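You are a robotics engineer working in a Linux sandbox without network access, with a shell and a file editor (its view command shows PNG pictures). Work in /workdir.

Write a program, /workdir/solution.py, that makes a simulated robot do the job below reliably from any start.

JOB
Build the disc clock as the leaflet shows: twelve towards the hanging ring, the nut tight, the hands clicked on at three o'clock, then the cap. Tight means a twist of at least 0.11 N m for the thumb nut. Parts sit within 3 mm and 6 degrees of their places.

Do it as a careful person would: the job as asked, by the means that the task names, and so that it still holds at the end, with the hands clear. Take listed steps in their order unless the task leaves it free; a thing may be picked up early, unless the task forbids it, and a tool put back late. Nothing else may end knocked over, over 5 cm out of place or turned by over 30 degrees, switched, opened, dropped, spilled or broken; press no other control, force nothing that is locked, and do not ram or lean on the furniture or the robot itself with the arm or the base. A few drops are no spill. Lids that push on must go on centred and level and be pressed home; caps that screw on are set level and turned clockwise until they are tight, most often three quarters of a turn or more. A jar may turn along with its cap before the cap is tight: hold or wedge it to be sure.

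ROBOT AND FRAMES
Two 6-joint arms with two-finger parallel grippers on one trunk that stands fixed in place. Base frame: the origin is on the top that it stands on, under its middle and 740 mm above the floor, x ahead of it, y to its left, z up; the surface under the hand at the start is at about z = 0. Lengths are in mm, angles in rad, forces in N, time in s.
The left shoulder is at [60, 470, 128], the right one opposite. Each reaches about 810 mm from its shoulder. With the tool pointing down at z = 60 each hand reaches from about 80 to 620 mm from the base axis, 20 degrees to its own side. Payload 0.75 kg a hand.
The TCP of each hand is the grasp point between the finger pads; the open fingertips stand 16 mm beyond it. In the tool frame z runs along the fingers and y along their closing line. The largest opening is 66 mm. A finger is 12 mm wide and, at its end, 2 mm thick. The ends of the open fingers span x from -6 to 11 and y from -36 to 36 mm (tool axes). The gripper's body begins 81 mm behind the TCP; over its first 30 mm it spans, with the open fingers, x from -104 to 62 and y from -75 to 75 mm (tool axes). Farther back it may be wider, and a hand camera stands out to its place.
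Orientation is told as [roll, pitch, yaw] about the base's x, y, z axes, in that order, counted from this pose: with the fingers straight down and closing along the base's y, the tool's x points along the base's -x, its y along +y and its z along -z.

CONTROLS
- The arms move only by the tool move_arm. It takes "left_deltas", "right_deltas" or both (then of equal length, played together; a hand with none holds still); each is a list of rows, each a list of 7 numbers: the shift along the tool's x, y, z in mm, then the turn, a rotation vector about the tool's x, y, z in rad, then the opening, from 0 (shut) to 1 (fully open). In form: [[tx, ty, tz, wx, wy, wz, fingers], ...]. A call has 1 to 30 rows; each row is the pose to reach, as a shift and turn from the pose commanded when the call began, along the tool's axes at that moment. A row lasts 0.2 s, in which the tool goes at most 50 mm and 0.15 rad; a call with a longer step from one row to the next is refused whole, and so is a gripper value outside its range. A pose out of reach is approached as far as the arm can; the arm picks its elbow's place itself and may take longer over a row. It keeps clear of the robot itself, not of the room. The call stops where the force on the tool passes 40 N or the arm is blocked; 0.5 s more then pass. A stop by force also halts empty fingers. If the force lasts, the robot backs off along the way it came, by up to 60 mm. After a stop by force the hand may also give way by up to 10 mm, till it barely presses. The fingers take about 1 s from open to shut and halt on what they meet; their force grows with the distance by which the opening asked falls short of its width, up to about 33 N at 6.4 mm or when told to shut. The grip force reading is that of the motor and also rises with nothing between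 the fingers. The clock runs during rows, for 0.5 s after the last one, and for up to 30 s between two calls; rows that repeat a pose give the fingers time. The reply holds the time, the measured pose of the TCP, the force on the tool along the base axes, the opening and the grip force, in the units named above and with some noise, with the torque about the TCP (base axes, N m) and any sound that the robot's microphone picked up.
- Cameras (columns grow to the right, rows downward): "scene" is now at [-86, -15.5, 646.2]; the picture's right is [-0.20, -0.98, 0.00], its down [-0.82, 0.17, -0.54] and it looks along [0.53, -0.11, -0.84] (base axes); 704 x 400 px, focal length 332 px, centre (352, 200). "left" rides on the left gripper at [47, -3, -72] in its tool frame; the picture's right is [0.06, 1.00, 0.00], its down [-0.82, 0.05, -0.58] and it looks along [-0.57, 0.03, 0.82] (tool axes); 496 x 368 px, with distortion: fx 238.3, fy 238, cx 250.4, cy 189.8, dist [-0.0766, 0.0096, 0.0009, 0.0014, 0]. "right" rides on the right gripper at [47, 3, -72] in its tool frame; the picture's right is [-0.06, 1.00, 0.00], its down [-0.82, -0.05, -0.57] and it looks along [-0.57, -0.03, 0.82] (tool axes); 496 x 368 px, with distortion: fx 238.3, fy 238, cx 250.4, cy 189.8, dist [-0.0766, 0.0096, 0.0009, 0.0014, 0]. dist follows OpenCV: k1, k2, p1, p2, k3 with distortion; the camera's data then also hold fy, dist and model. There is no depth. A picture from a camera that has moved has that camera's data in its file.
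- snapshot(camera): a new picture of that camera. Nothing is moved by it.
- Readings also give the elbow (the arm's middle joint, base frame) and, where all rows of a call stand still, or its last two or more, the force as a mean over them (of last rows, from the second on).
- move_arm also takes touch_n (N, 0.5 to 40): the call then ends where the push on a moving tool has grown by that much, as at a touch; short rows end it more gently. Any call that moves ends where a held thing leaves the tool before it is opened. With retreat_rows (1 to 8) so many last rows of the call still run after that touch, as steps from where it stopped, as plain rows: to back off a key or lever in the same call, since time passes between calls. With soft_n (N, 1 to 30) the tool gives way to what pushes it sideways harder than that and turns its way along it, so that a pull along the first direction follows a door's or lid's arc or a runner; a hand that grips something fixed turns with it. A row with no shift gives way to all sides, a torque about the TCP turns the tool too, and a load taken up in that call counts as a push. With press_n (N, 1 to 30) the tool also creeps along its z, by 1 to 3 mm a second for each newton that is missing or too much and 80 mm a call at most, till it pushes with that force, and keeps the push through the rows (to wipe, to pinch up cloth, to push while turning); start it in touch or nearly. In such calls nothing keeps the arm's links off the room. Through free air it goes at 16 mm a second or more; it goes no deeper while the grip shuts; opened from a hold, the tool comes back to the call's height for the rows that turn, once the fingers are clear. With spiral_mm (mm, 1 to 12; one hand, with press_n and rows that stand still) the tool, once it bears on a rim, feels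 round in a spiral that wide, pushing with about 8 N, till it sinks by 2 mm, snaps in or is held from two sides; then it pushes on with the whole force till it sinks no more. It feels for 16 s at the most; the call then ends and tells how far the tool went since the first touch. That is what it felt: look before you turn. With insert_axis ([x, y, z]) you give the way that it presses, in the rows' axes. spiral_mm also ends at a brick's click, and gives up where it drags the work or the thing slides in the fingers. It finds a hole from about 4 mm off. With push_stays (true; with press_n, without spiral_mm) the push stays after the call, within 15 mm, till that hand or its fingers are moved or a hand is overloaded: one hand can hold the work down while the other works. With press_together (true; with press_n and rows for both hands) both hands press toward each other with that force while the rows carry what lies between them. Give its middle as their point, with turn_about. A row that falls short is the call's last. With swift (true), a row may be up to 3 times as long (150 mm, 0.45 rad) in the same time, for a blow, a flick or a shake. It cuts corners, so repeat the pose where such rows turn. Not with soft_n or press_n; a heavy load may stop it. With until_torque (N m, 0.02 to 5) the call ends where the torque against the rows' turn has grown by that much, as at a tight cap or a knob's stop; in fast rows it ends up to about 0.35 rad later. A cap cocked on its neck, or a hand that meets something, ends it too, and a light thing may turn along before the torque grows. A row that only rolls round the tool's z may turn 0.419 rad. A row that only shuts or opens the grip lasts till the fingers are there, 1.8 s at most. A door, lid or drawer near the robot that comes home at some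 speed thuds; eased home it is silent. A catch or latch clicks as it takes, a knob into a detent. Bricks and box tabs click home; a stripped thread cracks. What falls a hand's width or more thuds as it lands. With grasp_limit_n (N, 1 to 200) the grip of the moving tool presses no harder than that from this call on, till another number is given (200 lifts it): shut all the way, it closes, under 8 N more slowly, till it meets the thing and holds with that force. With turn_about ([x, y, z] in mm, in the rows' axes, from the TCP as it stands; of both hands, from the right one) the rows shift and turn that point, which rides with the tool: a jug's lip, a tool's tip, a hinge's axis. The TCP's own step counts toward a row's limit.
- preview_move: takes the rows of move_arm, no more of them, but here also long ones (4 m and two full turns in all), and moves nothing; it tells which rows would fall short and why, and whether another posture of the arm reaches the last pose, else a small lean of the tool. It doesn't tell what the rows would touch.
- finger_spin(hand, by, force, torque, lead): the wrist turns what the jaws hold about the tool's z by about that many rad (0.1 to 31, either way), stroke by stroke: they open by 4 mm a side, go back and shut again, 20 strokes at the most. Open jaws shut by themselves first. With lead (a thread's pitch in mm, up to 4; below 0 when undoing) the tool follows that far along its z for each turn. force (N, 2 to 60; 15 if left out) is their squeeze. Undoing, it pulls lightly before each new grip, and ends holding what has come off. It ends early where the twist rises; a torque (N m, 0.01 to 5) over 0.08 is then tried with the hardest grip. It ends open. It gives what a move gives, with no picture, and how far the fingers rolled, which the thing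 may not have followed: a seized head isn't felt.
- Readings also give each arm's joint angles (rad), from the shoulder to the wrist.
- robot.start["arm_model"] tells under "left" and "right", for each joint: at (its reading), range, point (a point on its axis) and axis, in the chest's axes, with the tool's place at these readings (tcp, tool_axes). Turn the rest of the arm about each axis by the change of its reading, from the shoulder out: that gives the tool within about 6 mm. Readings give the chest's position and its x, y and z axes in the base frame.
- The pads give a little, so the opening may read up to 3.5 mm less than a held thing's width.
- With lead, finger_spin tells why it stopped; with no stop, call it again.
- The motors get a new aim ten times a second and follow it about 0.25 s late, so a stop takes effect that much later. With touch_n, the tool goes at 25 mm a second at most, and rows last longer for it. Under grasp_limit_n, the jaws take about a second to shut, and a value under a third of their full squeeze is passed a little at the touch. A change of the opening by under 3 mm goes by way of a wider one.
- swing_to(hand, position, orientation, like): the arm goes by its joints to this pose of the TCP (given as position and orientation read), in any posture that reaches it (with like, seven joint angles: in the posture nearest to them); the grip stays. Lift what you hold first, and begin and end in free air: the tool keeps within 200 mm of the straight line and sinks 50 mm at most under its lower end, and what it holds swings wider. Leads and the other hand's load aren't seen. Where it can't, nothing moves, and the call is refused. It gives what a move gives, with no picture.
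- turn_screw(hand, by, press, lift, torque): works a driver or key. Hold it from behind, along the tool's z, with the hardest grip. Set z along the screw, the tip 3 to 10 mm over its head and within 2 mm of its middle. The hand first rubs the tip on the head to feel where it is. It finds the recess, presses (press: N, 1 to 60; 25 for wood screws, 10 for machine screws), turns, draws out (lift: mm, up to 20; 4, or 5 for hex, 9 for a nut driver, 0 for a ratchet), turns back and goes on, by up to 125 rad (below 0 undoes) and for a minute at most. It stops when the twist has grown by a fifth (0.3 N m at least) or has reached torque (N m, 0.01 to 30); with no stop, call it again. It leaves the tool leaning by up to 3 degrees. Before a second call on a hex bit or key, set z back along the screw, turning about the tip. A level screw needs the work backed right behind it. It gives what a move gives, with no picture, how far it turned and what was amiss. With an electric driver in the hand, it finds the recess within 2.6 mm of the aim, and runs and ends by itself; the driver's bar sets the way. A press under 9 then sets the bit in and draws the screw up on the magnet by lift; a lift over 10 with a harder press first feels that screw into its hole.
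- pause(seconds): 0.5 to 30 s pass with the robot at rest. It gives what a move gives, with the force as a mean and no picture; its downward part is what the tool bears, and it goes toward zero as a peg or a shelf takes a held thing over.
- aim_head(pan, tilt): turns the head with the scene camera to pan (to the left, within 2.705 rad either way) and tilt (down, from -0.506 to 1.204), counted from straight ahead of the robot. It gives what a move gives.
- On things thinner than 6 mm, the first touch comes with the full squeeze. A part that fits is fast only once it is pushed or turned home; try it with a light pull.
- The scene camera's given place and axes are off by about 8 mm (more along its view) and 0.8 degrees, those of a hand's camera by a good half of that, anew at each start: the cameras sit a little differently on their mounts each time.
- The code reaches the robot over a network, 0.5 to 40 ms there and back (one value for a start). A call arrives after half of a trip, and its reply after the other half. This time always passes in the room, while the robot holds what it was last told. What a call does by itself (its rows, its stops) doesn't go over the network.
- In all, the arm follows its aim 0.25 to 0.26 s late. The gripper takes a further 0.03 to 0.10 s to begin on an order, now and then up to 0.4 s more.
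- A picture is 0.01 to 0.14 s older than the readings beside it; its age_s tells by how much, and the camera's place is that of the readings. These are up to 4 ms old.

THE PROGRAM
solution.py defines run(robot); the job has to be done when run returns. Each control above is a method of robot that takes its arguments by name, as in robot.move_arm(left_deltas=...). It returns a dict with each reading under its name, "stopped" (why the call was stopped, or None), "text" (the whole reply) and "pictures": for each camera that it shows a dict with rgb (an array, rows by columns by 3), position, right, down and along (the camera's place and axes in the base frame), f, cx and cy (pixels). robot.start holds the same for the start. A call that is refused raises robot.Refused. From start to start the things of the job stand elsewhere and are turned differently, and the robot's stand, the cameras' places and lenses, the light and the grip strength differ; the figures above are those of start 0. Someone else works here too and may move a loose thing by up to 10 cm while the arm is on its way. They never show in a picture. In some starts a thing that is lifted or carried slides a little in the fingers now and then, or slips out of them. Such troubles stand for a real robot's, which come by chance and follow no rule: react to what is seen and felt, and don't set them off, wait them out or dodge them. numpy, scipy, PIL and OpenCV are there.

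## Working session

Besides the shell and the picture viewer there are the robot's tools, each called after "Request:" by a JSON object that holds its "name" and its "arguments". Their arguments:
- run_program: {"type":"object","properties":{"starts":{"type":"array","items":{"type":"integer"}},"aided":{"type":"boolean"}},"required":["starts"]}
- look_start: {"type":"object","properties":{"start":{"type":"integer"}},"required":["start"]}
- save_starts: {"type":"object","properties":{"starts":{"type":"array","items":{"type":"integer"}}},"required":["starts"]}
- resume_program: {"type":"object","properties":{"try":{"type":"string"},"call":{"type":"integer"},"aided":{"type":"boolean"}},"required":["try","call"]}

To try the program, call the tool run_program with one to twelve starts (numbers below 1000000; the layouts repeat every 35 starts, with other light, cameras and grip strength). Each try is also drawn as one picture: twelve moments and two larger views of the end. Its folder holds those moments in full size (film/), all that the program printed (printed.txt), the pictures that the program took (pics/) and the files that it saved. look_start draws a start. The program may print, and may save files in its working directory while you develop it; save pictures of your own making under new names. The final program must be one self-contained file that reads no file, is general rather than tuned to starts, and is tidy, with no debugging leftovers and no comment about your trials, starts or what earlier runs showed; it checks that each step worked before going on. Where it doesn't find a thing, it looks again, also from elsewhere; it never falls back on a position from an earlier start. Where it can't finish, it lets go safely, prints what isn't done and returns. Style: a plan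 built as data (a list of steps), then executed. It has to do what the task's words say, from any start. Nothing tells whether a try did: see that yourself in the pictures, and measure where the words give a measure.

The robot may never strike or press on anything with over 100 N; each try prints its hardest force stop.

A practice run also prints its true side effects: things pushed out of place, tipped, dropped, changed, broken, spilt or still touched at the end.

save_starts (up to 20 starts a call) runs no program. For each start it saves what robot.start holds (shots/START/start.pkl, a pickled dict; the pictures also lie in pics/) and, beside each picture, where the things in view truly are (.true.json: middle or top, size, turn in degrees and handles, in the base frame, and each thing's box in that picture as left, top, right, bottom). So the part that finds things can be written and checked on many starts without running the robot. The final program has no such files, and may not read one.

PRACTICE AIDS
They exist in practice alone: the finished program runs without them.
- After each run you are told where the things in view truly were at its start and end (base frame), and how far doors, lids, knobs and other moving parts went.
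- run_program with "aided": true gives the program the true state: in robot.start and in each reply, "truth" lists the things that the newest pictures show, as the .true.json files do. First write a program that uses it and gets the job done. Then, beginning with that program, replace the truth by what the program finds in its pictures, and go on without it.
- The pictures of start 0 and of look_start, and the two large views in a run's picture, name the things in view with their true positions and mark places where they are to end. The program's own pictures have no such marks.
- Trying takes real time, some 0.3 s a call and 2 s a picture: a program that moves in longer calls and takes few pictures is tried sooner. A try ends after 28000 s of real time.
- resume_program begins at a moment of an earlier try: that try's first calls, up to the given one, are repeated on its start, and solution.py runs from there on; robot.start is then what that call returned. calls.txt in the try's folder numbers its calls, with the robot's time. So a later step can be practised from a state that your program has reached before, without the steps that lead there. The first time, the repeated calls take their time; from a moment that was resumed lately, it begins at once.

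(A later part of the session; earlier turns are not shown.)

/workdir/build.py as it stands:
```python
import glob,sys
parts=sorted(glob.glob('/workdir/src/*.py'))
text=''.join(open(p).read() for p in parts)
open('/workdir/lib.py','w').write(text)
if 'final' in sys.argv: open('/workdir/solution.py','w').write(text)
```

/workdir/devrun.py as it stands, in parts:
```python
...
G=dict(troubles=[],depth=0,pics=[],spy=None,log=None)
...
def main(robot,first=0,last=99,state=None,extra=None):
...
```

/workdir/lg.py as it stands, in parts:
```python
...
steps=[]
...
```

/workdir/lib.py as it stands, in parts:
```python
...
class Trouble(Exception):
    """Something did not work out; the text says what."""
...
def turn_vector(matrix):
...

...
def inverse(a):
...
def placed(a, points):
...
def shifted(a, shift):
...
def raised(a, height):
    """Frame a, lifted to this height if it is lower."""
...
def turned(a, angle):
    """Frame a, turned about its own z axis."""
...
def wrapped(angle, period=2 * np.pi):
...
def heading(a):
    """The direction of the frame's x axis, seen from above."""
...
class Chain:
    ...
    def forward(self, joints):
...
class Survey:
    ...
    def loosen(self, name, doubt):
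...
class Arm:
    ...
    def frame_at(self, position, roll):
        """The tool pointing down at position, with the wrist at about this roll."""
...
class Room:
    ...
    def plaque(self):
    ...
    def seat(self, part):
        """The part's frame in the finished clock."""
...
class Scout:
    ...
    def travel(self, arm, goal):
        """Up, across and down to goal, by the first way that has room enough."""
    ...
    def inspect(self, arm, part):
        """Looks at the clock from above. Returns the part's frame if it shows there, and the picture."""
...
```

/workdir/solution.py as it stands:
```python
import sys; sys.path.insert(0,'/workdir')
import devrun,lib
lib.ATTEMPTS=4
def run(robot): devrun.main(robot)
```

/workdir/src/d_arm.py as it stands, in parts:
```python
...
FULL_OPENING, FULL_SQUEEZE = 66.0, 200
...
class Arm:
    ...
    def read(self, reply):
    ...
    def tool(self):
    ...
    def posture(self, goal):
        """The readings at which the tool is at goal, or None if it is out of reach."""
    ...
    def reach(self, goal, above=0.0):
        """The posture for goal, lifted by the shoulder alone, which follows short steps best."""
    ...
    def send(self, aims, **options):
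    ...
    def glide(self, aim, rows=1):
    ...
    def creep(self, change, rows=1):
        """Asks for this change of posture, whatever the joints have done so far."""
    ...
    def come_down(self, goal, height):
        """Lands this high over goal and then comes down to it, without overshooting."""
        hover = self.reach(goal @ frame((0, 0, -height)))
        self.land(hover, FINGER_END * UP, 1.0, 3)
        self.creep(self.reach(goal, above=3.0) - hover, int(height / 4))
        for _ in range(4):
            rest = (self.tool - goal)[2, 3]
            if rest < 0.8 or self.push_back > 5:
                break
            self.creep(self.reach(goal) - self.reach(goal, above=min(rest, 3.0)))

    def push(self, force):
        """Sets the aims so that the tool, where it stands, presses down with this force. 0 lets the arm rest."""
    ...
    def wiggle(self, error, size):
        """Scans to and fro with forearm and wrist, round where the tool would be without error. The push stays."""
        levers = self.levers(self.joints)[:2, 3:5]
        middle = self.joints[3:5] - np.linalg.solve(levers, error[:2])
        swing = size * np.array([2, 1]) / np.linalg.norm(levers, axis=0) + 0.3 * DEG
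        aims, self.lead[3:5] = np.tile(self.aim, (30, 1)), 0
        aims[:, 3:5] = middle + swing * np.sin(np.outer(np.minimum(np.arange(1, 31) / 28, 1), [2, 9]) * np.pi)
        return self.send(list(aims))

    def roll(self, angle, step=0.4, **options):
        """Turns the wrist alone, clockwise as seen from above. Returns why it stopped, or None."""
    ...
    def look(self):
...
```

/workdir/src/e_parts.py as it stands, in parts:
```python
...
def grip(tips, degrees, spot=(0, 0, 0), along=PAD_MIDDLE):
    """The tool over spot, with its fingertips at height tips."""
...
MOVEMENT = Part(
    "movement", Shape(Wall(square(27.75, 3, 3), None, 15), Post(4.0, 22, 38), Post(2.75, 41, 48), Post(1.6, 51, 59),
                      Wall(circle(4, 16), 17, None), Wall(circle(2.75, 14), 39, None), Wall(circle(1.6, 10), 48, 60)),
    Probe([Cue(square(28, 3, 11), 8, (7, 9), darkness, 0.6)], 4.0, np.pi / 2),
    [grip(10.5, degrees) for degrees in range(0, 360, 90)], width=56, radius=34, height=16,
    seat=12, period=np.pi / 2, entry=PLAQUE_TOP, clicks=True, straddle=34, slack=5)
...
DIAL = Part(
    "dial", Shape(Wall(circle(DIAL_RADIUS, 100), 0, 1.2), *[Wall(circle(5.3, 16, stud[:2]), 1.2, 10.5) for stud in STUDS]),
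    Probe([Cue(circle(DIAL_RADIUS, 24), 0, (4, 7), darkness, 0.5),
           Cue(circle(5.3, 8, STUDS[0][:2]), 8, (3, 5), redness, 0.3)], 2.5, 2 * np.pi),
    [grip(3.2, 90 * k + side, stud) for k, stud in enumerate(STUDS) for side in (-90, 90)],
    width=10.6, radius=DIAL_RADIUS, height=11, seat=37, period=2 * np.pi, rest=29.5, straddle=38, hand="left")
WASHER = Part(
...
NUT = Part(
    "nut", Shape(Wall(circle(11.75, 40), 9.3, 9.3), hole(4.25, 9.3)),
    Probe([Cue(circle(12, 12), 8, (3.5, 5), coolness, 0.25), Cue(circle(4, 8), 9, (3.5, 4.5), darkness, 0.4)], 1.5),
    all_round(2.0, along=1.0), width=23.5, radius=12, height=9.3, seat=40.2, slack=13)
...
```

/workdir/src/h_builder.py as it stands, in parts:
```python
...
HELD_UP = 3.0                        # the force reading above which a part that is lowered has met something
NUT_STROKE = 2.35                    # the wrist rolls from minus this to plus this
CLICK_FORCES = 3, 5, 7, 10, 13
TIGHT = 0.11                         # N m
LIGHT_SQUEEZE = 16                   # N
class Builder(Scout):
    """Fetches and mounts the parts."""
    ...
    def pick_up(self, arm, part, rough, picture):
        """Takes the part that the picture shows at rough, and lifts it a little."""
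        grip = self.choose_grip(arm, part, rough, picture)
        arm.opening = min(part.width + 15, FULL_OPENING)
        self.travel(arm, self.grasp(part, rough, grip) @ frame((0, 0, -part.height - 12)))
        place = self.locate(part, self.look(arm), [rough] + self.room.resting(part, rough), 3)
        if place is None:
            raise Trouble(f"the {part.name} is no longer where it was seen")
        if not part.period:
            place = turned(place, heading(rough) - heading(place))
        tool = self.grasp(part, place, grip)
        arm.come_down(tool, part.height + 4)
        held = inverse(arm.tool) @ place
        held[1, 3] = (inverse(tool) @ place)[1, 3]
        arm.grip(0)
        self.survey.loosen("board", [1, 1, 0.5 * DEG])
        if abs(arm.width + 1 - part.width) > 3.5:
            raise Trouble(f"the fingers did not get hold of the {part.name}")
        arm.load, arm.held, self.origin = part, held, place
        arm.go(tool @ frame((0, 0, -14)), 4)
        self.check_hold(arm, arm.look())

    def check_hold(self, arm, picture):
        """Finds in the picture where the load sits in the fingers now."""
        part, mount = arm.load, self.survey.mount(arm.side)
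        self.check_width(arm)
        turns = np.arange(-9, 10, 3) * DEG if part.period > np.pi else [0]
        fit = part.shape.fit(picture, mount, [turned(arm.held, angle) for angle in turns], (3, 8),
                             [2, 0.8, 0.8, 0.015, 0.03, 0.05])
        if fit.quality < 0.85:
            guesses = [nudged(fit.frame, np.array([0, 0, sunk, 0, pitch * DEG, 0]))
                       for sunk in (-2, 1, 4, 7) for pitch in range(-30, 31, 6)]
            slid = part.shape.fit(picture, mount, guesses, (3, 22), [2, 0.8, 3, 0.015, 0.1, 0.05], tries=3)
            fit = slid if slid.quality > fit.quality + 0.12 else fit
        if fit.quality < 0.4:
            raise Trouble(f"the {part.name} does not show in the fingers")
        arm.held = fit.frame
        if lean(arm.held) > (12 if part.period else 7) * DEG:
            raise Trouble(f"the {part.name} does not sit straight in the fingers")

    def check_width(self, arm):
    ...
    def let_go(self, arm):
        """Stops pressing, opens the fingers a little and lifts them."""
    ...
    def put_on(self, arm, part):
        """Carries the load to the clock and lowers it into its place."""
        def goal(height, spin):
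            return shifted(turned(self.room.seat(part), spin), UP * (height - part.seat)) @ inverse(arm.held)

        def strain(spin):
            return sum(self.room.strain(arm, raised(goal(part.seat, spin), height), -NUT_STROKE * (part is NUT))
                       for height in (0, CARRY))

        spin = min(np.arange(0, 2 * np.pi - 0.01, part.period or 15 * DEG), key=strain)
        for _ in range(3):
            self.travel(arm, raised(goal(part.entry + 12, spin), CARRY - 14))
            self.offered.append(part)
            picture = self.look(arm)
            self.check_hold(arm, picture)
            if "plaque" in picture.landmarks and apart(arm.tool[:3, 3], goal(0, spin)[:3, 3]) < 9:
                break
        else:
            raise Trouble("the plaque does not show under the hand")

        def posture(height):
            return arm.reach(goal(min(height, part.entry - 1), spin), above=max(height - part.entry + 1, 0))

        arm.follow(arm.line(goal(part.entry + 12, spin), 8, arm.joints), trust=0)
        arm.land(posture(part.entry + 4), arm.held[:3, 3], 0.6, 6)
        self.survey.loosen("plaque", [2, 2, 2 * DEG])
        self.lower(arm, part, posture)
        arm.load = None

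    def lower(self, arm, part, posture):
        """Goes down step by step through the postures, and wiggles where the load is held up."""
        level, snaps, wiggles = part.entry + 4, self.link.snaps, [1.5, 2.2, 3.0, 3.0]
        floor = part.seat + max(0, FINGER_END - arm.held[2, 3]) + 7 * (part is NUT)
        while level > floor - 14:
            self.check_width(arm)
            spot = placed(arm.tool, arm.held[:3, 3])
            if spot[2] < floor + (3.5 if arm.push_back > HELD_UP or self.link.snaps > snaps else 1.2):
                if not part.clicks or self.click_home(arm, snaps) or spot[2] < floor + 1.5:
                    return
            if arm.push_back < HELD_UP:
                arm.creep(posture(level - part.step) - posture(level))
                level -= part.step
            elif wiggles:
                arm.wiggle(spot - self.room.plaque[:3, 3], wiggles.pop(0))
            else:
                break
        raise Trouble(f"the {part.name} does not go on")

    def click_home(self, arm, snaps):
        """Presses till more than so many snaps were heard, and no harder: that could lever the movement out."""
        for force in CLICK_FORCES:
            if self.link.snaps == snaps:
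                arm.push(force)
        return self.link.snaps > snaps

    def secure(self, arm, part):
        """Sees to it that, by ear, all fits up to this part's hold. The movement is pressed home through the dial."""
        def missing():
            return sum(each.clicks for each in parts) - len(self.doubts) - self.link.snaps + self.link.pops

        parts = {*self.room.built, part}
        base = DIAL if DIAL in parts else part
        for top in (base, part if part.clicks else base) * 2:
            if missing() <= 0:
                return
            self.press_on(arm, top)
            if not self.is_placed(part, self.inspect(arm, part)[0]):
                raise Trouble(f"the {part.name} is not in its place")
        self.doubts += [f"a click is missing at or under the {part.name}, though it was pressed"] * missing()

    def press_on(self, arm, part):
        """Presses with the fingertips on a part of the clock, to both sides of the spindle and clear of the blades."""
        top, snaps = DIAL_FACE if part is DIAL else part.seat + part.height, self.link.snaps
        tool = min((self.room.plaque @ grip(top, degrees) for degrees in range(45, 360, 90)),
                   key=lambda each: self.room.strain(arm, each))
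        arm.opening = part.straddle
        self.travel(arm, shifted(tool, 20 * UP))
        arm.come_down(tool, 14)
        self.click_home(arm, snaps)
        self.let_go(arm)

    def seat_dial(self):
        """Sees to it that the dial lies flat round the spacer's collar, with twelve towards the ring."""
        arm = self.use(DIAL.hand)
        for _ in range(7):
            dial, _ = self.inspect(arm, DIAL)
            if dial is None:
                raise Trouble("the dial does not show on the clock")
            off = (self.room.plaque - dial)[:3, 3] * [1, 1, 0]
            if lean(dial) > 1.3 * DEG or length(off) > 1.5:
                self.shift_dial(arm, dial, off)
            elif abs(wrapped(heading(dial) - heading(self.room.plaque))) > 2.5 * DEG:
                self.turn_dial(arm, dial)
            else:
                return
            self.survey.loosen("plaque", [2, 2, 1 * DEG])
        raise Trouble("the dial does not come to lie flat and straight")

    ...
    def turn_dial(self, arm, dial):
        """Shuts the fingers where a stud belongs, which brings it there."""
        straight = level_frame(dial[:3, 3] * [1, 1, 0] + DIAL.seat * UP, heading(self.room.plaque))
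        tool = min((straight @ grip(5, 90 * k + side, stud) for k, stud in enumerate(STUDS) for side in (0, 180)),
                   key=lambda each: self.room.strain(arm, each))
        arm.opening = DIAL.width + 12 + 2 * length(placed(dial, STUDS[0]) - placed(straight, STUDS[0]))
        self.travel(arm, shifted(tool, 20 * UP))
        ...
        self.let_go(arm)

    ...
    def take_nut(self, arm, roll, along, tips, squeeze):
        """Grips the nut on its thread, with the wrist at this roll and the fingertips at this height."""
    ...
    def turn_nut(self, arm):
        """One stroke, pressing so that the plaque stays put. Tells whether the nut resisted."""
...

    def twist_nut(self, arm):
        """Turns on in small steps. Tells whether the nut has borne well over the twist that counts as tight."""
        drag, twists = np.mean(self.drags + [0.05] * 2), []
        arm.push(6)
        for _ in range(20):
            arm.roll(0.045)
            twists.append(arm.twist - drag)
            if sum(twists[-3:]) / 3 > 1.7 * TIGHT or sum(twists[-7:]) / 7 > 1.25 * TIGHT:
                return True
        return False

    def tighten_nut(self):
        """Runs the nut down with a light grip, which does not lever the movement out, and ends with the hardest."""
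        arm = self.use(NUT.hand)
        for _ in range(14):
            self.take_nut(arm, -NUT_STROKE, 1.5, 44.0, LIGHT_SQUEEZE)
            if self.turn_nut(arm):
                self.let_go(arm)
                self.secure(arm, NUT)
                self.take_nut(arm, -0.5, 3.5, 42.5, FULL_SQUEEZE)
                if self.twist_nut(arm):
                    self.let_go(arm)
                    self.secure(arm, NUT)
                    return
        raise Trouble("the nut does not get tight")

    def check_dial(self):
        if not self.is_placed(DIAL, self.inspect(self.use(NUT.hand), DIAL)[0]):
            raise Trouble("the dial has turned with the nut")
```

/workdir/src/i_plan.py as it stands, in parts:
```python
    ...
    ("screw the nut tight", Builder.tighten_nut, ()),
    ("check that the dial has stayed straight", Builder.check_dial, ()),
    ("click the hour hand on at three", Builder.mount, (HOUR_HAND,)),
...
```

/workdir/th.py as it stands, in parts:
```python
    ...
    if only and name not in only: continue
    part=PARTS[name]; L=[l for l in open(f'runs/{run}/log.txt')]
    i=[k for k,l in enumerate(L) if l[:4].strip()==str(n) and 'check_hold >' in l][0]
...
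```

```bash
cd /workdir && python3 build.py && sed -i "s/^    part=PARTS\[name\]; L=/    p.rgb=p.rgb.astype('f4'); part=PARTS[name]; L=/" th.py && python3 th.py '030*' 2>&1 | cut -c1-190
```

```text
start1 39 moveme 1st was [ 3.   0.  26.2] -> [ 3.6 -0.1 26.3] t0.4 q0.96 s1 | slid [ 3.5 -0.  26.3] t0 q0.96 | true z 27.9 t 0
start1 42 moveme 2nd was [ 3.6 -0.1 26.3] -> [ 3.6 -0.  26.4] t0.4 q0.94 s0 | slid [ 3.6 -0.  26.4] t0 q0.94 | true z 26.2 t 0
start1 75 spacer 1st was [ 1.6  0.  17.9] -> [ 2.7 -0.  16.3] t0.9 q0.57 s3 | slid [ 1.3 -0.1 17.2] t18 q0.98 | true z 24.4 t 20
start1 102 spacer 1st was [ 1.9 -0.  17.9] -> [ 1.6 -0.1 18.2] t0.2 q0.92 s0 | slid [ 1.6 -0.1 18.3] t0 q0.93 | true z 16.7 t 1
start1 104 spacer 2nd was [ 1.6 -0.1 18.2] -> [ 1.9 -0.1 18. ] t0.8 q0.97 s0 | slid [ 1.9 -0.1 18. ] t1 q0.97 | true z 16.9 t 1
start1 154 dial 1st was [  1.1 -50.   19.7] -> [  0.8 -50.5  19.4] t0.5 q0.88 s1 | slid [  0.7 -50.4  19.4] t1 q0.92 | true z 20. t 1
start1 156 dial 2nd was [  0.8 -50.5  19.4] -> [  0.7 -50.5  19.4] t0.9 q0.85 s1 | slid [  0.7 -50.5  19.3] t1 q0.88 | true z 19.6 t 1
start1 197 washer 1st was [ 3.8  0.  14.4] -> [ 3.3 -0.  15. ] t0.9 q0.76 s1 | slid [ 2.3 -0.  17.9] t11 q0.88 | true z 12.8 t 0
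start1 221 washer 1st was [ 3.2  0.  17.7] -> [ 1.3 -0.1 18.4] t1.2 q0.82 s1 | slid [-0.5 -0.2 22.8] t11 q0.84 | true z 16.7 t 1
start1 223 washer 2nd was [ 1.3 -0.1 18.4] -> [ 1.7  0.  17.5] t0.2 q0.72 s2 | slid [ 0.1 -0.1 20.9] t5 q0.76 | true z 16.4 t 1
start1 272 nut 1st was [ 2.2 -0.  17.8] -> [ 1.4 -0.1 17.6] t0.2 q0.90 s0 | slid [ 1.3 -0.1 17.7] t0 q0.90 | true z 17.7 t 1
start1 275 nut 2nd was [ 1.4 -0.1 17.6] -> [ 1.4 -0.1 17.5] t0.5 q0.88 s0 | slid [ 0.7 -0.1 18.2] t2 q0.86 | true z 17.5 t 1
start18 50 moveme 1st was [ 1.7  0.  26.5] -> [ 1.2  0.1 25.7] t0.3 q0.92 s1 | slid [ 1.2  0.1 25.7] t0 q0.92 | true z 29.5 t 11
start18 52 moveme 2nd was [ 1.2  0.1 25.7] -> [ 1.2  0.1 25.7] t0.4 q0.94 s0 | slid [ 1.2  0.1 25.8] t0 q0.94 | true z 26.1 t 1
start18 75 moveme 1st was [ 2.7  0.  26.3] -> [ 3.4  0.  26.1] t0.2 q0.93 s0 | slid [ 3.4  0.  26.1] t0 q0.93 | true z 28.9 t 8
start18 77 moveme 2nd was [ 3.4  0.  26.1] -> [ 3.4  0.  26.1] t0.2 q0.96 s0 | slid [ 3.3 -0.  26.1] t0 q0.96 | true z 26.3 t 0
start23 35 moveme 1st was [ 1.7  0.  27. ] -> [ 1.5 -0.2 26.5] t0.3 q0.94 s1 | slid [ 1.5 -0.2 26.5] t0 q0.94 | true z 26.2 t 0
start23 38 moveme 2nd was [ 1.5 -0.2 26.5] -> [ 1.5 -0.1 26.6] t0.3 q0.94 s0 | slid [ 1.5 -0.1 26.6] t0 q0.94 | true z 26.8 t 0
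start23 70 spacer 1st was [ 5.   0.  18.2] -> [ 7.8  1.5 18.2] t0.1 q0.21 s0 | slid [ 4.7 -0.1 18.3] t29 q0.78 | true z 29. t 30
start23 94 spacer 1st was [ 3.4  0.  16.7] -> [ 3.  -0.1 17.3] t0.2 q0.97 s1 | slid [ 3.  -0.1 17.4] t0 q0.97 | true z 16.7 t 0
start23 96 spacer 2nd was [ 3.  -0.1 17.3] -> [ 3.3 -0.1 17.2] t0.7 q0.93 s0 | slid [ 3.4 -0.1 17. ] t1 q0.95 | true z 16.2 t 1
start23 141 dial 1st was [  4.5 -50.   19.4] -> [  3.6 -50.5  18.2] t0.9 q0.88 s3 | slid [  3.6 -50.5  18.1] t1 q0.90 | true z 18.2 t 1
start23 143 dial 2nd was [  3.6 -50.5  18.2] -> [  3.6 -50.5  17.9] t0.5 q0.84 s0 | slid [  3.6 -50.5  17.9] t0 q0.86 | true z 19.2 t 1
start23 183 washer 1st was [ 3.9 -0.  14.4] -> [ 2.  -0.4 14.8] t0.9 q0.72 s1 | slid [ 0.5 -0.7 18.4] t9 q0.76 | true z 11.4 t 1
start23 185 washer 2nd was [ 2.  -0.4 14.8] -> [ 2.7 -0.5 13.9] t0.4 q0.76 s5 | slid [ 0.6 -0.5 18.1] t7 q0.68 | true z 13.2 t 2
start26 41 moveme 1st was [ 3.7 -0.  26.6] -> [ 2.3 -0.1 25.2] t0.2 q0.92 s3 | slid [ 2.3 -0.1 25.2] t0 q0.93 | true z 26.1 t 1
start26 43 moveme 2nd was [ 2.3 -0.1 25.2] -> [ 2.4 -0.1 25.3] t0.1 q0.94 s0 | slid [ 2.3 -0.1 25.3] t0 q0.94 | true z 25. t 0
start26 70 spacer 1st was [ 1.8 -0.  17.9] -> [-0.3 -0.2 18. ] t0.2 q0.92 s0 | slid [-0.3 -0.2 18. ] t0 q0.92 | true z 17.4 t 1
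start26 73 spacer 2nd was [-0.3 -0.2 18. ] -> [-0.1 -0.2 18. ] t0.5 q0.97 s0 | slid [-0.1 -0.2 18. ] t1 q0.97 | true z 17.4 t 0
start26 118 dial 1st was [ 2.4 49.9 18.6] -> [ 2.6 50.9 17.5] t0.5 q0.84 s3 | slid [ 2.6 50.9 17.4] t1 q0.82 | true z 17.7 t 1
start26 121 dial 2nd was [ 2.6 50.9 17.5] -> [ 2.5 50.9 17.7] t0.4 q0.76 s0 | slid [ 2.5 50.9 17.6] t0 q0.76 | true z 18.7 t 0
start26 164 washer 1st was [ 2.6  0.  13.2] -> [ 1.7 -0.4 13.4] t0.4 q0.70 s0 | slid [-0.6 -0.4 18.2] t32 q0.74 | true z 11.2 t 1
start26 166 washer 2nd was [ 1.7 -0.4 13.4] -> [ 2.5 -0.3 12.4] t1.1 q0.77 s3 | slid [ 2.9 -0.1 11.7] t1 q0.89 | true z 12.1 t 3
start26 208 nut 1st was [ 1.7 -0.  17.8] -> [ 1.  -0.  17.5] t0.4 q0.94 s0 | slid [ 0.3 -0.1 18.4] t2 q0.96 | true z 16.7 t 0
start26 211 nut 2nd was [ 1.  -0.  17.5] -> [ 0.9 -0.1 17.5] t0.5 q0.94 s0 | slid [-0.1 -0.2 18.7] t3 q0.94 | true z 16.9 t 0
start26 336 hour h 1st was [ 3.6 -0.1 18.8] -> [ 2.6 -0.  17.9] t0.6 q0.88 s1 | slid [ 2.5 -0.  17.7] t1 q0.87 | true z 17. t 1
start26 338 hour h 2nd was [ 2.6 -0.  17.9] -> [ 2.7 -0.  17.3] t0.6 q0.84 s0 | slid [ 2.6 -0.  17.4] t1 q0.85 | true z 18.2 t 2
start26 370 minute 1st was [ 3. -0. 18.] -> [ 2.5 -0.2 18.1] t0.3 q0.86 s0 | slid [ 2.2 -0.1 18.5] t1 q0.89 | true z 17.2 t 1
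start26 372 minute 2nd was [ 2.5 -0.2 18.1] -> [ 2.6 -0.1 18. ] t0.2 q0.85 s0 | slid [ 2.9 -0.1 17.4] t0 q0.82 | true z 17.1 t 1
start26 404 cap 1st was [ 2.3 -0.  19.1] -> [ 1.5  0.  19.2] t0.1 q0.97 s0 | slid [ 1.5 -0.1 20.9] t10 q1.00 | true z 18.6 t 1
start26 406 cap 2nd was [ 1.5  0.  19.2] -> [ 1.9 -0.1 18.4] t0.3 q0.97 s1 | slid [ 0.3 -0.3 26.1] t19 q0.85 | true z 18.4 t 1
start31 41 moveme 1st was [ 4.7  0.  26.8] -> [ 4.9 -0.1 26.8] t0.2 q0.96 s0 | slid [ 4.9 -0.1 26.8] t0 q0.96 | true z 31.2 t 9
start31 44 moveme 2nd was [ 4.9 -0.1 26.8] -> [ 4.9 -0.1 27. ] t0.3 q0.97 s0 | slid [ 4.9 -0.1 27. ] t0 q0.97 | true z 26.3 t 0
start31 75 spacer 1st was [ 3.2  0.  17.7] -> [ 2.7 -0.1 17.8] t0.7 q0.97 s0 | slid [ 2.7 -0.1 17.8] t1 q0.97 | true z 16.5 t 1
start31 77 spacer 2nd was [ 2.7 -0.1 17.8] -> [ 2.9 -0.1 17.7] t0.9 q0.92 s0 | slid [ 2.9 -0.1 17.7] t1 q0.92 | true z 17.1 t 1
start31 117 dial 1st was [  4.1 -50.   19.8] -> [  4.3 -50.5  19.3] t0.1 q0.78 s1 | slid [  4.3 -50.5  19.2] t0 q0.83 | true z 18.5 t 1
start31 119 dial 2nd was [  4.3 -50.5  19.3] -> [  4.2 -50.5  19.5] t0.5 q0.76 s0 | slid [  4.2 -50.5  19.5] t1 q0.75 | true z 18.3 t 0
start31 168 washer 1st was [ 1.5  0.  13.7] -> [ 2.3 -0.2 13.7] t0.2 q0.72 s0 | slid [ 1.4 -0.2 15.1] t1 q0.78 | true z 12.1 t 1
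start31 170 washer 2nd was [ 2.3 -0.2 13.7] -> [ 3.1  0.  14.5] t0.7 q0.88 s1 | slid [ 2.7  0.  15.3] t0 q0.85 | true z 12.4 t 2
start31 213 nut 1st was [ 0.8 -0.  17.7] -> [ 0.7 -0.  17.7] t0.1 q0.94 s0 | slid [ 0.4 -0.  18.1] t1 q0.96 | true z 16.9 t 1
start31 216 nut 2nd was [ 0.7 -0.  17.7] -> [ 0.7 -0.  17.6] t0.3 q0.80 s0 | slid [ 0.1 -0.1 18.3] t2 q0.78 | true z 16.7 t 1
start31 383 hour h 1st was [ 1.3 -0.  18. ] -> [ 1.2 -0.  17.5] t0.9 q0.82 s0 | slid [ 1.1 -0.  17.5] t2 q0.80 | true z 17.9 t 1
start31 385 hour h 2nd was [ 1.2 -0.  17.5] -> [ 1.5 -0.  17. ] t0.9 q0.82 s0 | slid [ 1.5 -0.1 17. ] t1 q0.83 | true z 17.2 t 1
start31 419 minute 1st was [ 3.7  0.  18.8] -> [ 3.4  0.  18.2] t0.9 q0.93 s1 | slid [ 3.5 -0.  17.9] t1 q0.93 | true z 17. t 1
start31 421 minute 2nd was [ 3.4  0.  18.2] -> [ 3.3 -0.1 18.1] t0.7 q0.91 s0 | slid [ 3.3 -0.1 18.1] t1 q0.93 | true z 17.2 t 1
start31 453 cap 1st was [ 2.7  0.  18.5] -> [ 2.5 -0.1 19.5] t0.9 q0.97 s1 | slid [ 2.6 -0.  22.2] t18 q1.00 | true z 17.5 t 0
start31 455 cap 2nd was [ 2.5 -0.1 19.5] -> [ 2.7 -0.2 19.4] t0.8 q0.80 s0 | slid [ 4.2 -0.5 26.4] t31 q0.00 | true z 18. t 1
start4 35 moveme 1st was [ 3.7  0.  25.9] -> [ 3.6 -0.2 25.4] t0.5 q0.91 s1 | slid [ 3.6 -0.2 25.4] t1 q0.92 | true z 29. t 11
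start4 37 moveme 2nd was [ 3.6 -0.2 25.4] -> [ 3.7 -0.2 25.5] t0.6 q0.89 s0 | slid [ 3.7 -0.2 25.5] t1 q0.89 | true z 25.9 t 0
start4 72 spacer 1st was [ 2.2  0.  17. ] -> [ 1.7 -0.2 17. ] t0.5 q0.97 s0 | slid [ 1.7 -0.2 17. ] t1 q0.97 | true z 16.5 t 1
start4 75 spacer 2nd was [ 1.7 -0.2 17. ] -> [ 1.8 -0.1 16.9] t0.8 q0.92 s1 | slid [ 1.8 -0.2 16.9] t1 q0.90 | true z 16.3 t 2
start4 118 dial 1st was [  4.1 -50.   19.8] -> [  4.2 -50.3  20.3] t1.1 q0.80 s1 | slid [  4.5 -50.5  18.9] t1 q0.89 | true z 19.8 t 1
start4 120 dial 2nd was [  4.2 -50.3  20.3] -> [  4.1 -50.3  20.7] t1.3 q0.83 s0 | slid [  4.  -50.2  20.9] t1 q0.70 | true z 19.9 t 0
start4 167 washer 1st was [ 3.   0.  14.1] -> [ 1.8 -0.2 14.2] t0.1 q0.59 s0 | slid [ 0.8 -0.2 16.6] t8 q0.73 | true z 12.6 t 1
start4 169 washer 2nd was [ 1.8 -0.2 14.2] -> [ 2.4 -0.3 13.4] t1.2 q0.75 s6 | slid [ 0.5 -0.2 16.9] t9 q0.73 | true z 12.9 t 2
start4 212 nut 1st was [-0.7 -0.  17.3] -> [-1.  -0.1 16.9] t0.5 q1.00 s0 | slid [-0.  -0.1 15.6] t1 q1.00 | true z 16.1 t 1
start4 215 nut 2nd was [-1.  -0.1 16.9] -> [-1.  -0.1 16.7] t0.8 q0.86 s0 | slid [-1.3 -0.1 17. ] t1 q0.86 | true z 15.8 t 1
start4 346 hour h 1st was [ 2.9  0.  17.8] -> [ 3.  -0.1 17.7] t0.6 q0.88 s0 | slid [ 2.9 -0.1 17.7] t1 q0.89 | true z 18.4 t 1
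start4 348 hour h 2nd was [ 3.  -0.1 17.7] -> [ 3.3 -0.1 17. ] t0.5 q0.88 s0 | slid [ 3.3 -0.1 17. ] t1 q0.89 | true z 17.9 t 1
start4 382 minute 1st was [ 3.5  0.1 17.8] -> [ 3.6 -0.  17.4] t0.2 q0.94 s0 | slid [ 3.7 -0.1 17.2] t0 q0.94 | true z 16.8 t 0
start4 384 minute 2nd was [ 3.6 -0.  17.4] -> [ 3.5 -0.  17.4] t0.4 q0.92 s0 | slid [ 3.7 -0.1 17.1] t0 q0.93 | true z 16.4 t 1
start4 416 cap 1st was [ 3.2  0.  19.1] -> [ 2.6 -0.1 19. ] t0.1 q0.97 s0 | slid [ 3.7 -0.2 19.2] t20 q1.00 | true z 17.7 t 0
start4 418 cap 2nd was [ 2.6 -0.1 19. ] -> [ 3.1 -0.1 18.1] t0.5 q0.90 s1 | slid [ 3.8 -0.1 18.5] t16 q0.87 | true z 17.3 t 0
```

```bash
cd /workdir && python3 - <<'EOF'
import re
def sub(path,old,new):
    s=open(path).read(); assert s.count(old)==1,(path,old[:60],s.count(old)); open(path,'w').write(s.replace(old,new))
D='src/d_arm.py'; H='src/h_builder.py'; E='src/e_parts.py'; I='src/i_plan.py'
sub(D,'''            self.creep(self.reach(goal) - self.reach(goal, above=min(rest, 3.0)))
''','''            self.creep(self.reach(goal) - self.reach(goal, above=min(rest, 3.0)))
        self.push(0)
''')
sub(D,'''        """Scans to and fro with forearm and wrist, round where the tool would be without error. The push stays."""
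''','''        """Scans with forearm and wrist round where the tool would be without error, till it sinks. The push stays."""
''')
sub(D,'''        return self.send(list(aims))

''','''        height, snaps = self.tool[2, 3], self.link.snaps
        for stretch in np.split(aims, 5):
            self.send(list(stretch))
            if self.tool[2, 3] < height - 1.5 or self.link.snaps > snaps:
                self.glide(np.r_[self.aim[:3], self.joints[3:5], self.aim[5]])
                return

''')
sub(H,'''        self.check_hold(arm, arm.look())

    def check_hold(self, arm, picture):
        """Finds in the picture where the load sits in the fingers now."""
        part, mount = arm.load, self.survey.mount(arm.side)
        self.check_width(arm)
        turns = np.arange(-9, 10, 3) * DEG if part.period > np.pi else [0]
        fit = part.shape.fit(picture, mount, [turned(arm.held, angle) for angle in turns], (3, 8),
                             [2, 0.8, 0.8, 0.015, 0.03, 0.05])
        if fit.quality < 0.85:
''','''        self.check_hold(arm, arm.look(), first=True)

    def check_hold(self, arm, picture, first=False):
        """Finds in the picture where the load sits in the fingers. After the first time it can only have slid."""
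        part, mount = arm.load, self.survey.mount(arm.side)
        self.check_width(arm)
        turns = np.arange(-9, 10, 3) * DEG if part.period > np.pi else [0]
        guesses = [shifted(turned(arm.held, angle), sunk * UP) for angle in turns for sunk in ([0] if first else [0, 2, 4])]
        fit = part.shape.fit(picture, mount, guesses, (3, 8) if first else (2, 1),
                             [1.2 if first else 0.5, 0.5, 1.0, 0.015, 0.03, 0.05])
        if fit.quality < 0.7:
''')
sub(H,"slid.quality > fit.quality + 0.12 else fit","slid.quality > max(0.6, fit.quality + 0.2) else fit")
s=open(H).read()
a=s.index("    def lower(self"); b=s.index("    def secure(self")
s=s[:a]+'''    def lower(self, arm, part, posture):
        """Goes down step by step through the postures, and wiggles where the load is held up."""
        level, snaps, wiggles = part.entry + 4, self.link.snaps, [1.5, 2.2, 3.0, 3.0]
        floor = part.seat + max(0, FINGER_END - arm.held[2, 3]) + 7 * (part is NUT)
        while level > floor - 14:
            self.check_width(arm)
            spot, held_up = placed(arm.tool, arm.held[:3, 3]), arm.push_back > HELD_UP
            if spot[2] < floor + (3.5 if held_up or self.link.snaps > snaps else 1.2):
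                if not part.clicks or self.click_home(arm, snaps, CLICK_FORCES[:2 if wiggles else None]):
                    return
                if part is MOVEMENT and spot[2] < floor + 1.5:
                    return
                if spot[2] < floor + 1.2 and self.click_home(arm, snaps, CLICK_FORCES[2:]):
                    return
                arm.push(3)
                held_up = True
            if not held_up:
                arm.creep(posture(level - part.step) - posture(level))
                level -= part.step
            elif wiggles:
                arm.wiggle(spot - self.room.plaque[:3, 3], wiggles.pop(0))
            else:
                break
        raise Trouble(f"the {part.name} does not go on")

    def click_home(self, arm, snaps, forces=CLICK_FORCES):
        """Presses till more than so many snaps were heard, and no harder: that could lever the movement out."""
        for force in forces:
            if self.link.snaps == snaps:
                arm.push(force)
        return self.link.snaps > snaps

'''+s[b:]
open(H,'w').write(s)
sub(H,'''        self.travel(arm, shifted(tool, 20 * UP))
        arm.come_down(tool, 14)
        self.click_home(arm, snaps)
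        self.let_go(arm)
''','''        self.travel(arm, raised(tool, CARRY - 6))
        arm.come_down(tool, CARRY - 12 - tool[2, 3])
        self.click_home(arm, snaps)
        self.let_go(arm)
''')
sub(H,'''        self.survey.loosen("plaque", [2, 2, 2 * DEG])
        self.lower(arm, part, posture)
''','''        self.survey.loosen("plaque", [2, 2, 2 * DEG])
        if part is NUT:
            arm.grip(0, LIGHT_SQUEEZE)
        self.lower(arm, part, posture)
''')
sub(E,"rest=29.5, straddle=38,","direction=1.5 * DEG, rest=29.5, straddle=50,")
s=open(H).read()
a=s.index("    def twist_nut(self")
s=s[:a]+'''    def twist_nut(self, arm):
        """Turns on in small steps. Tells whether the nut has borne well over the twist that counts as tight."""
        drag, twists = np.mean(self.drags + [0.05] * 2), []
        arm.push(6)
        for _ in range(20):
            arm.roll(0.045)
            twists.append(arm.twist - drag)
            if sum(twists[-2:]) / 2 > 1.65 * TIGHT or sum(twists[-7:]) / 7 > 1.25 * TIGHT:
                return True
        return False

    def tighten_nut(self):
        """Runs the nut down with a light grip, which does not lever the movement out, and ends with the hardest."""
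        arm = self.use(NUT.hand)
        for _ in range(14):
            self.take_nut(arm, -NUT_STROKE, 0.5, 45.0, LIGHT_SQUEEZE)
            if self.turn_nut(arm):
                self.let_go(arm)
                self.secure(arm, NUT)
                self.take_nut(arm, -0.5, 3.5, 43.0, FULL_SQUEEZE)
                if self.twist_nut(arm):
                    self.let_go(arm)
                    self.secure(arm, NUT)
                    return
        raise Trouble("the nut does not get tight")

    def keep_dial_straight(self):
        """If the nut has dragged the dial round, it is slackened, the dial is set right and it is tightened again."""
        arm = self.use(NUT.hand)
        for _ in range(3):
            dial, _ = self.inspect(arm, DIAL)
            if dial is not None and abs(wrapped(heading(dial) - heading(self.room.plaque))) < 4.5 * DEG:
                return
            self.take_nut(arm, 1.0, 2.0, 43.5, FULL_SQUEEZE)
            arm.push(6)
            arm.roll(-2.0, 0.12)
            self.let_go(arm)
            self.seat_dial()
            self.tighten_nut()
        raise Trouble("the dial turns with the nut")
'''
s=s.replace("elif abs(wrapped(heading(dial) - heading(self.room.plaque))) > 2.5 * DEG:","elif abs(wrapped(heading(dial) - heading(self.room.seat(DIAL)))) > 2.0 * DEG:")
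s=s.replace("DIAL.seat * UP, heading(self.room.plaque))","DIAL.seat * UP, heading(self.room.seat(DIAL)))")
open(H,'w').write(s)
sub(I,'("check that the dial has stayed straight", Builder.check_dial, ())','("see that the dial has stayed straight", Builder.keep_dial_straight, ())')
EOF
python3 lg.py 030_start18 88 200 'zzz' 170 | head -70
```

```text
88 go err [-0. -0.4 0.6] tip [-0.9 2.6 41.] F-1.6 T-0.01 w66.0
89 travel right [148.9 7.6 114.] J5 -0.16 err [-1.1 -0.9 -0.7] clr 48 w66.0
90 lm #90 right {plaque: 97} pl [147.6 22. 0.] y-2.3 t0.0 <[149. 19.5 0.] y-3 t0>
90 fit #90 [147.5 21.2 13.] y-2.3 t0.5 q0.96 s1
90 inspect movement [-0. -0.8 1.] y-0.0 t0.5 <[149. 19. 12.] y-93 t0> <[149. 19.5 0.] y-3 t0>
90 ===== 6 put the spacer on
90 search #4 0.82[32. -75.]
91 travel right [79.3 -92.6 100.] J5 1.97 err [0.5 0.4 -0.4] clr 28 w66.0
92 lm #92 right {board: 92} pl [147.6 21.8 0.] y-2.3 t0.0 <[149. 19.5 0.] y-3 t0>
92 search #92 0.56[40. -75.]
92 fit #92 [31.6 -74.9 -0.] y-0.0 t0.1 q0.67 s0
92 locate spacer [31.6 -74.9 -0.] y-0.0 t0.1 <[33. -77. -3.] y112 t29> probe 0.39
92 pick_up > spacer
94 !! right hand out of reach, approached as far as the arm can: row 15 (row 15: the arm would meet the robots body; short by 14.0 mm and 0.035 rad)
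94 travel right [30.1 -72.3 38.] J5 -0.34 err [11.4 -12.6 77.5] clr -3 w47.0
95 lm #95 right {board: 46} pl [147.7 21.7 0.] y-2.3 t0.0 <[149. 19.5 0.] y-3 t0>
95 fit #95 [36.2 -76.9 8.8] y2.8 t29.3 q0.79 s2
95 locate spacer [36.2 -76.9 8.8] y2.8 t29.3 <[33. -77. -3.] y112 t29> probe 0.54
96 !! right hand out of reach, approached as far as the arm can: row 1 (row 1: the arm would meet the robots body; short by 36.0 mm and 0.035 rad)
97 !! right hand out of reach, approached as far as the arm can: row 1 (row 1: the arm would meet the robots body; short by 23.0 mm and 0.017 rad)
98 !! right hand out of reach, approached as far as the arm can: row 1 (row 1: the arm would meet the robots body; short by 26.0 mm and 0.035 rad)
99 land [9.1 -20.4 93.3] tip [42.1 -93.9 115.6] F-0.7 T0.06 w47.0
104 come_down err [11.7 -17.5 86.5] tip [44.8 -92.7 96.9] F2.9 T-0.17 w47.0
105 grip 0 tip [44.5 -93.3 95.6] F2.1 T-0.12 w0.0
105 TROUBLE the fingers did not get hold of the spacer
107 travel right [280. -330. 220.] J5 0.64 err [-7.4 -11.8 56.1] clr 121 w66.0
108 lm #108 scene {board: 160, plaque: 120} pl [147.9 21.8 0.] y-2.3 t0.0 <[149. 19.5 0.] y-3 t0>
108 search #108 0.80[32. -75.] 0.70[222. -255.]
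109 travel right [79.3 -92.6 100.] J5 1.97 err [-3. -1. 22.6] clr 28 w66.0
110 lm #110 right {board: 98} pl [147.9 21.8 0.] y-2.4 t0.0 <[149. 19.5 0.] y-3 t0>
110 search #110 0.72[40. -75.]
110 fit #110 [34.8 -77.7 6.1] y2.7 t23.8 q0.52 s1
110 locate spacer None <[33. -77. -3.] y112 t29>
111 travel right [222.5 -255. 100.] J5 0.09 err [-2.9 0.1 7.8] clr 69 w66.0
112 lm #112 right {board: 47} pl [147.9 21.6 0.] y-2.4 t0.0 <[149. 19.5 0.] y-3 t0>
112 search #112 0.90[220. -250.]
112 fit #112 [218.1 -254.3 8.4] y0.0 t0.2 q0.25 s3
112 locate spacer None <[33. -77. -3.] y112 t29>
113 travel right [137.4 -196.9 150.] J5 0.08 err [3.3 -1. 2.4] clr 143 w66.0
114 lm #114 right {board: 104, plaque: 87} pl [148.1 21.8 0.] y-2.3 t0.0 <[149. 19.5 0.] y-3 t0>
114 search #114 0.74[188. -58.] 0.70[132. 65.] 0.69[220. -250.]
115 travel right [187.5 -57.5 100.] J5 0.09 err [-1.1 0.2 4.2] clr 94 w66.0
116 lm #116 right {board: 53, plaque: 75} pl [148.1 21.7 0.] y-2.3 t0.0 <[149. 19.5 0.] y-3 t0>
116 search #116 0.36[218. -60.]
116 fit #116 [179.3 -57.5 4.9] y0.2 t18.7 q0.21 s1
116 locate spacer None <[33. -77. -3.] y112 t29>
117 travel right [132.5 65. 110.] J5 0.09 err [-1.5 -0.4 0.1] clr 42 w66.0
118 lm #118 right {plaque: 73} pl [148.1 21.6 0.] y-2.3 t0.0 <[149. 19.5 0.] y-3 t0>
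118 search #118 0.45[132. 48.]
118 fit #118 [134.7 37.2 20.1] y0.0 t0.4 q0.19 s1
118 locate spacer None <[33. -77. -3.] y112 t29>
119 travel right [220. -250. 100.] J5 0.09 err [-2.3 -1.1 -1.3] clr 70 w66.0
120 lm #120 right {board: 48} pl [148.1 21.6 0.] y-2.3 t0.0 <[149. 19.5 0.] y-3 t0>
120 search #120 0.90[220. -248.]
120 fit #120 [218.8 -254.3 8.8] y-0.0 t0.3 q0.19 s1
120 locate spacer None <[33. -77. -3.] y112 t29>
121 travel right [144.3 1.9 150.] J5 0.09 err [1.8 1.2 1.] clr 40 w66.0
122 lm #122 right {plaque: 121} pl [148.1 21.6 0.] y-2.3 t0.0 <[149. 19.5 0.] y-3 t0>
122 search #122 0.67[132. 48.] 0.66[170. 42.] 0.38[172. 2.]
123 travel right [132.5 47.5 118.] J5 0.09 err [1.2 0.5 0.5] clr 34 w66.0
124 lm #124 right {plaque: 77} pl [148.1 21.6 0.] y-2.3 t0.0 <[149. 19.5 0.] y-3 t0>
124 search #124 0.47[132. 48.]
124 fit #124 [135.7 44.9 20.] y-0.0 t0.1 q0.18 s1
124 locate spacer None <[33. -77. -3.] y112 t29>
125 travel right [170. 42.5 118.] J5 0.09 err [1.3 0.7 2.] clr 68 w66.0
126 lm #126 right {plaque: 79} pl [148.1 21.6 0.] y-2.3 t0.0 <[149. 19.5 0.] y-3 t0>
126 search #126 0.51[170. 42.]
126 fit #126 [161.7 35.7 27.9] y0.0 t0.6 q0.15 s1
126 locate spacer None <[33. -77. -3.] y112 t29>
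127 travel right [133.7 -325.5 150.] J5 0.10 err [-2.2 -0.9 1.8] clr 39 w66.0Exception ignored on flushing sys.stdout:
BrokenPipeError: [Errno 32] Broken pipe
```

```bash
cd /workdir && python3 build.py && python3 pv.py 030_start18:4,92,95,110 1 - 0.8 2
```

```text
(no output)
```

View /workdir/tmp/a.png

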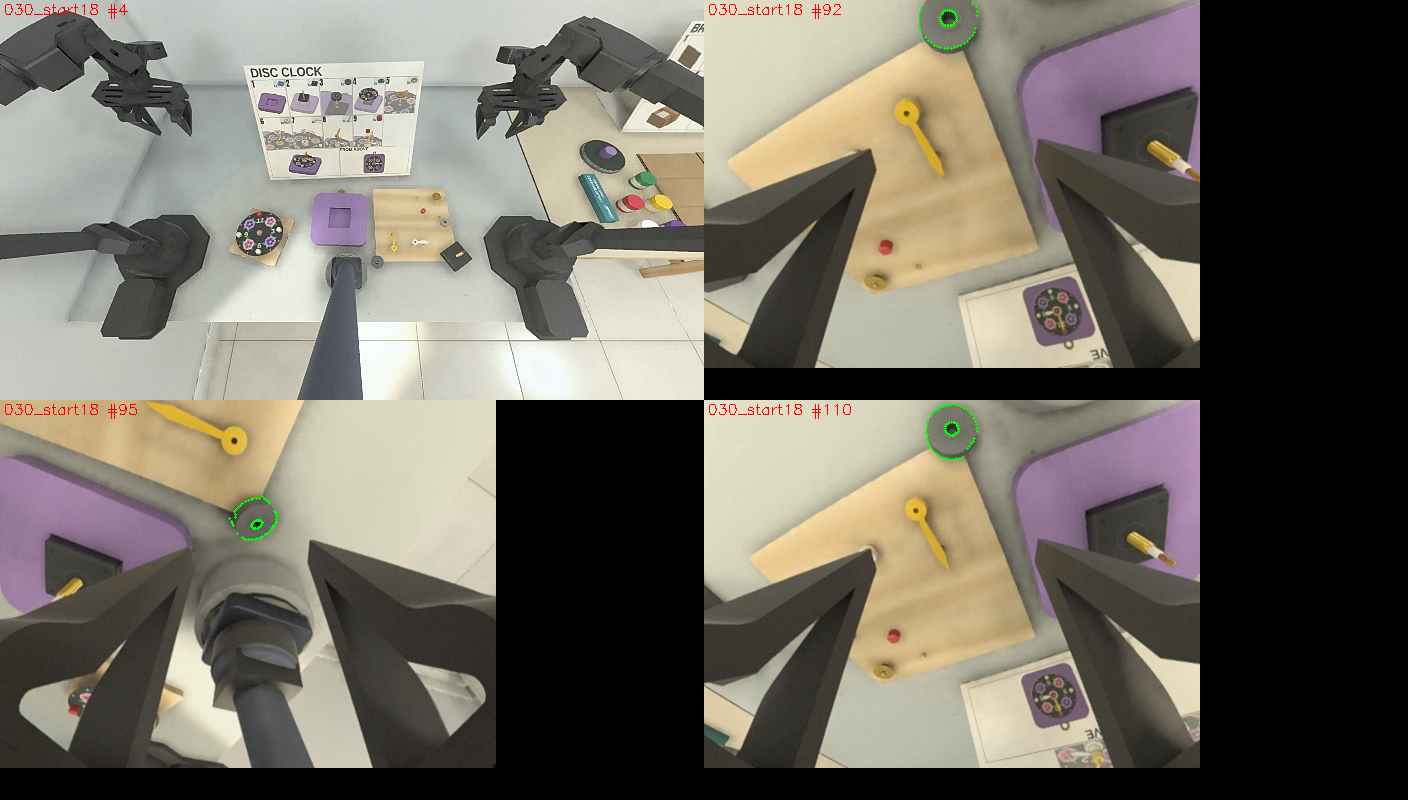

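```bash
cd /workdir && cat > ex4.py <<'EOF'
import devrun,lib,numpy as np
from lib import *
def extra(b):
    arm=b.arms['right']; robot=devrun.G['spy'].r
    arm.opening=47
    b.travel(arm,arm.frame_at((120,-130,120),0))
    first=True
    for dist in (70,85,100,115,130):
      for pitch in (0,):
        out=''
        p=np.array([0.41,-0.91,0])*dist+[0,0,22]
        for roll in np.arange(-2.9,2.91,0.2):
            g=arm.frame_at(p,roll)
            o=inverse(arm.chain.forward(arm.aim)); rows=[]
            for q in (arm.frame_at((120,-130,120),roll/2),arm.frame_at((120,-130,120),roll),g):
                s=o@q; rows.append([*map(float,s[:3,3]),*map(float,turn_vector(s[:3,:3])),47/66])
            try:
                r=robot.preview_move(right_deltas=rows); t=r['text']
            except robot.Refused as e: t='REF '+str(e)
            if first and 'body' in t: print(list(r.keys()),t[:600]); first=False
            out+='B' if 'body' in t else 'R' if t.startswith('REF') else 's' if 'short' in t else '.'
        print(dist,pitch,out)
    print(t[:300])
EOF
cat > solution.py <<'EOF'
import sys; sys.path.insert(0,'/workdir')
import devrun,lib,ex4
def run(robot): devrun.main(robot,6,5,'030_start18',ex4.extra)
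EOF
```

```text
(no output)
```

Request:
{"name": "resume_program", "arguments": {"try": "030_start18", "call": 90, "aided": true}}

```text
start 18: the program ran to its end; ended at 177 s after 151 calls; force stops 0; side effects: none; picture: runs/031_start18/film.png
truly, at the start (base frame, mm): clock plaque middle [160.0, 20.0, 10.0], turned -92.0 degrees; rubber spacer middle [33.0, -77.0, 12.0], turned 112.0 degrees; painted dial middle [103.0, 226.0, 35.0], turned -82.0 degrees; brass washer middle [218.0, -254.0, 18.0], turned -89.0 degrees; clock movement middle [47.0, -277.0, 40.0], turned -57.0 degrees; thumb nut middle [140.0, -266.0, 14.0], turned -88.0 degrees; hour hand middle [82.0, -189.0, 21.0], turned -89.0 degrees; minute hand middle [90.0, -120.0, 21.0], turned -89.0 degrees; centre cap middle [174.0, -211.0, 15.0], turned -72.0 degrees; clock parts board middle [142.0, -180.0, 12.0], turned -89.0 degrees; brush box middle [220.0, -723.0, 10.0], turned 1.0 degrees
truly, at the end (base frame, mm): clock plaque middle [158.0, 19.0, 10.0], turned -93.0 degrees; rubber spacer middle [33.0, -77.0, 12.0], turned 112.0 degrees; painted dial middle [103.0, 226.0, 35.0], turned -82.0 degrees; brass washer middle [218.0, -254.0, 18.0], turned -89.0 degrees; clock movement middle [149.0, 19.0, 43.0], turned -93.0 degrees; thumb nut middle [140.0, -266.0, 14.0], turned -88.0 degrees; hour hand middle [82.0, -189.0, 21.0], turned -89.0 degrees; minute hand middle [90.0, -120.0, 21.0], turned -89.0 degrees; centre cap middle [174.0, -211.0, 15.0], turned -72.0 degrees; clock parts board middle [142.0, -180.0, 12.0], turned -89.0 degrees; clock leaflet middle [383.0, 26.0, 133.0], turned -87.0 degrees; dial rest middle [103.0, 226.0, 18.0],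 turned -107.0 degrees
['stopped', 'text', 'right hand would fall short', 'truth', 'pictures'] right hand would fall short: row 3 (row 3: the arm would meet the robot's body; short by 17.0 mm and 0.698 rad; no clear posture reaches the last pose from here)
70 0 BBBBBBBBBBBBBBBBBBBBBBBBBBBBBB
85 0 sBBBBBBBBBBBBBB.BBBBBBBBBB...B
100 0 s...BBB...BBBBB....BBBB.......
115 0 s.........BBBB................
130 0 s..........B..................
every row is in reach
OK end@90 [] snaps 1 pops 0
[] real 37 cpu 1
```

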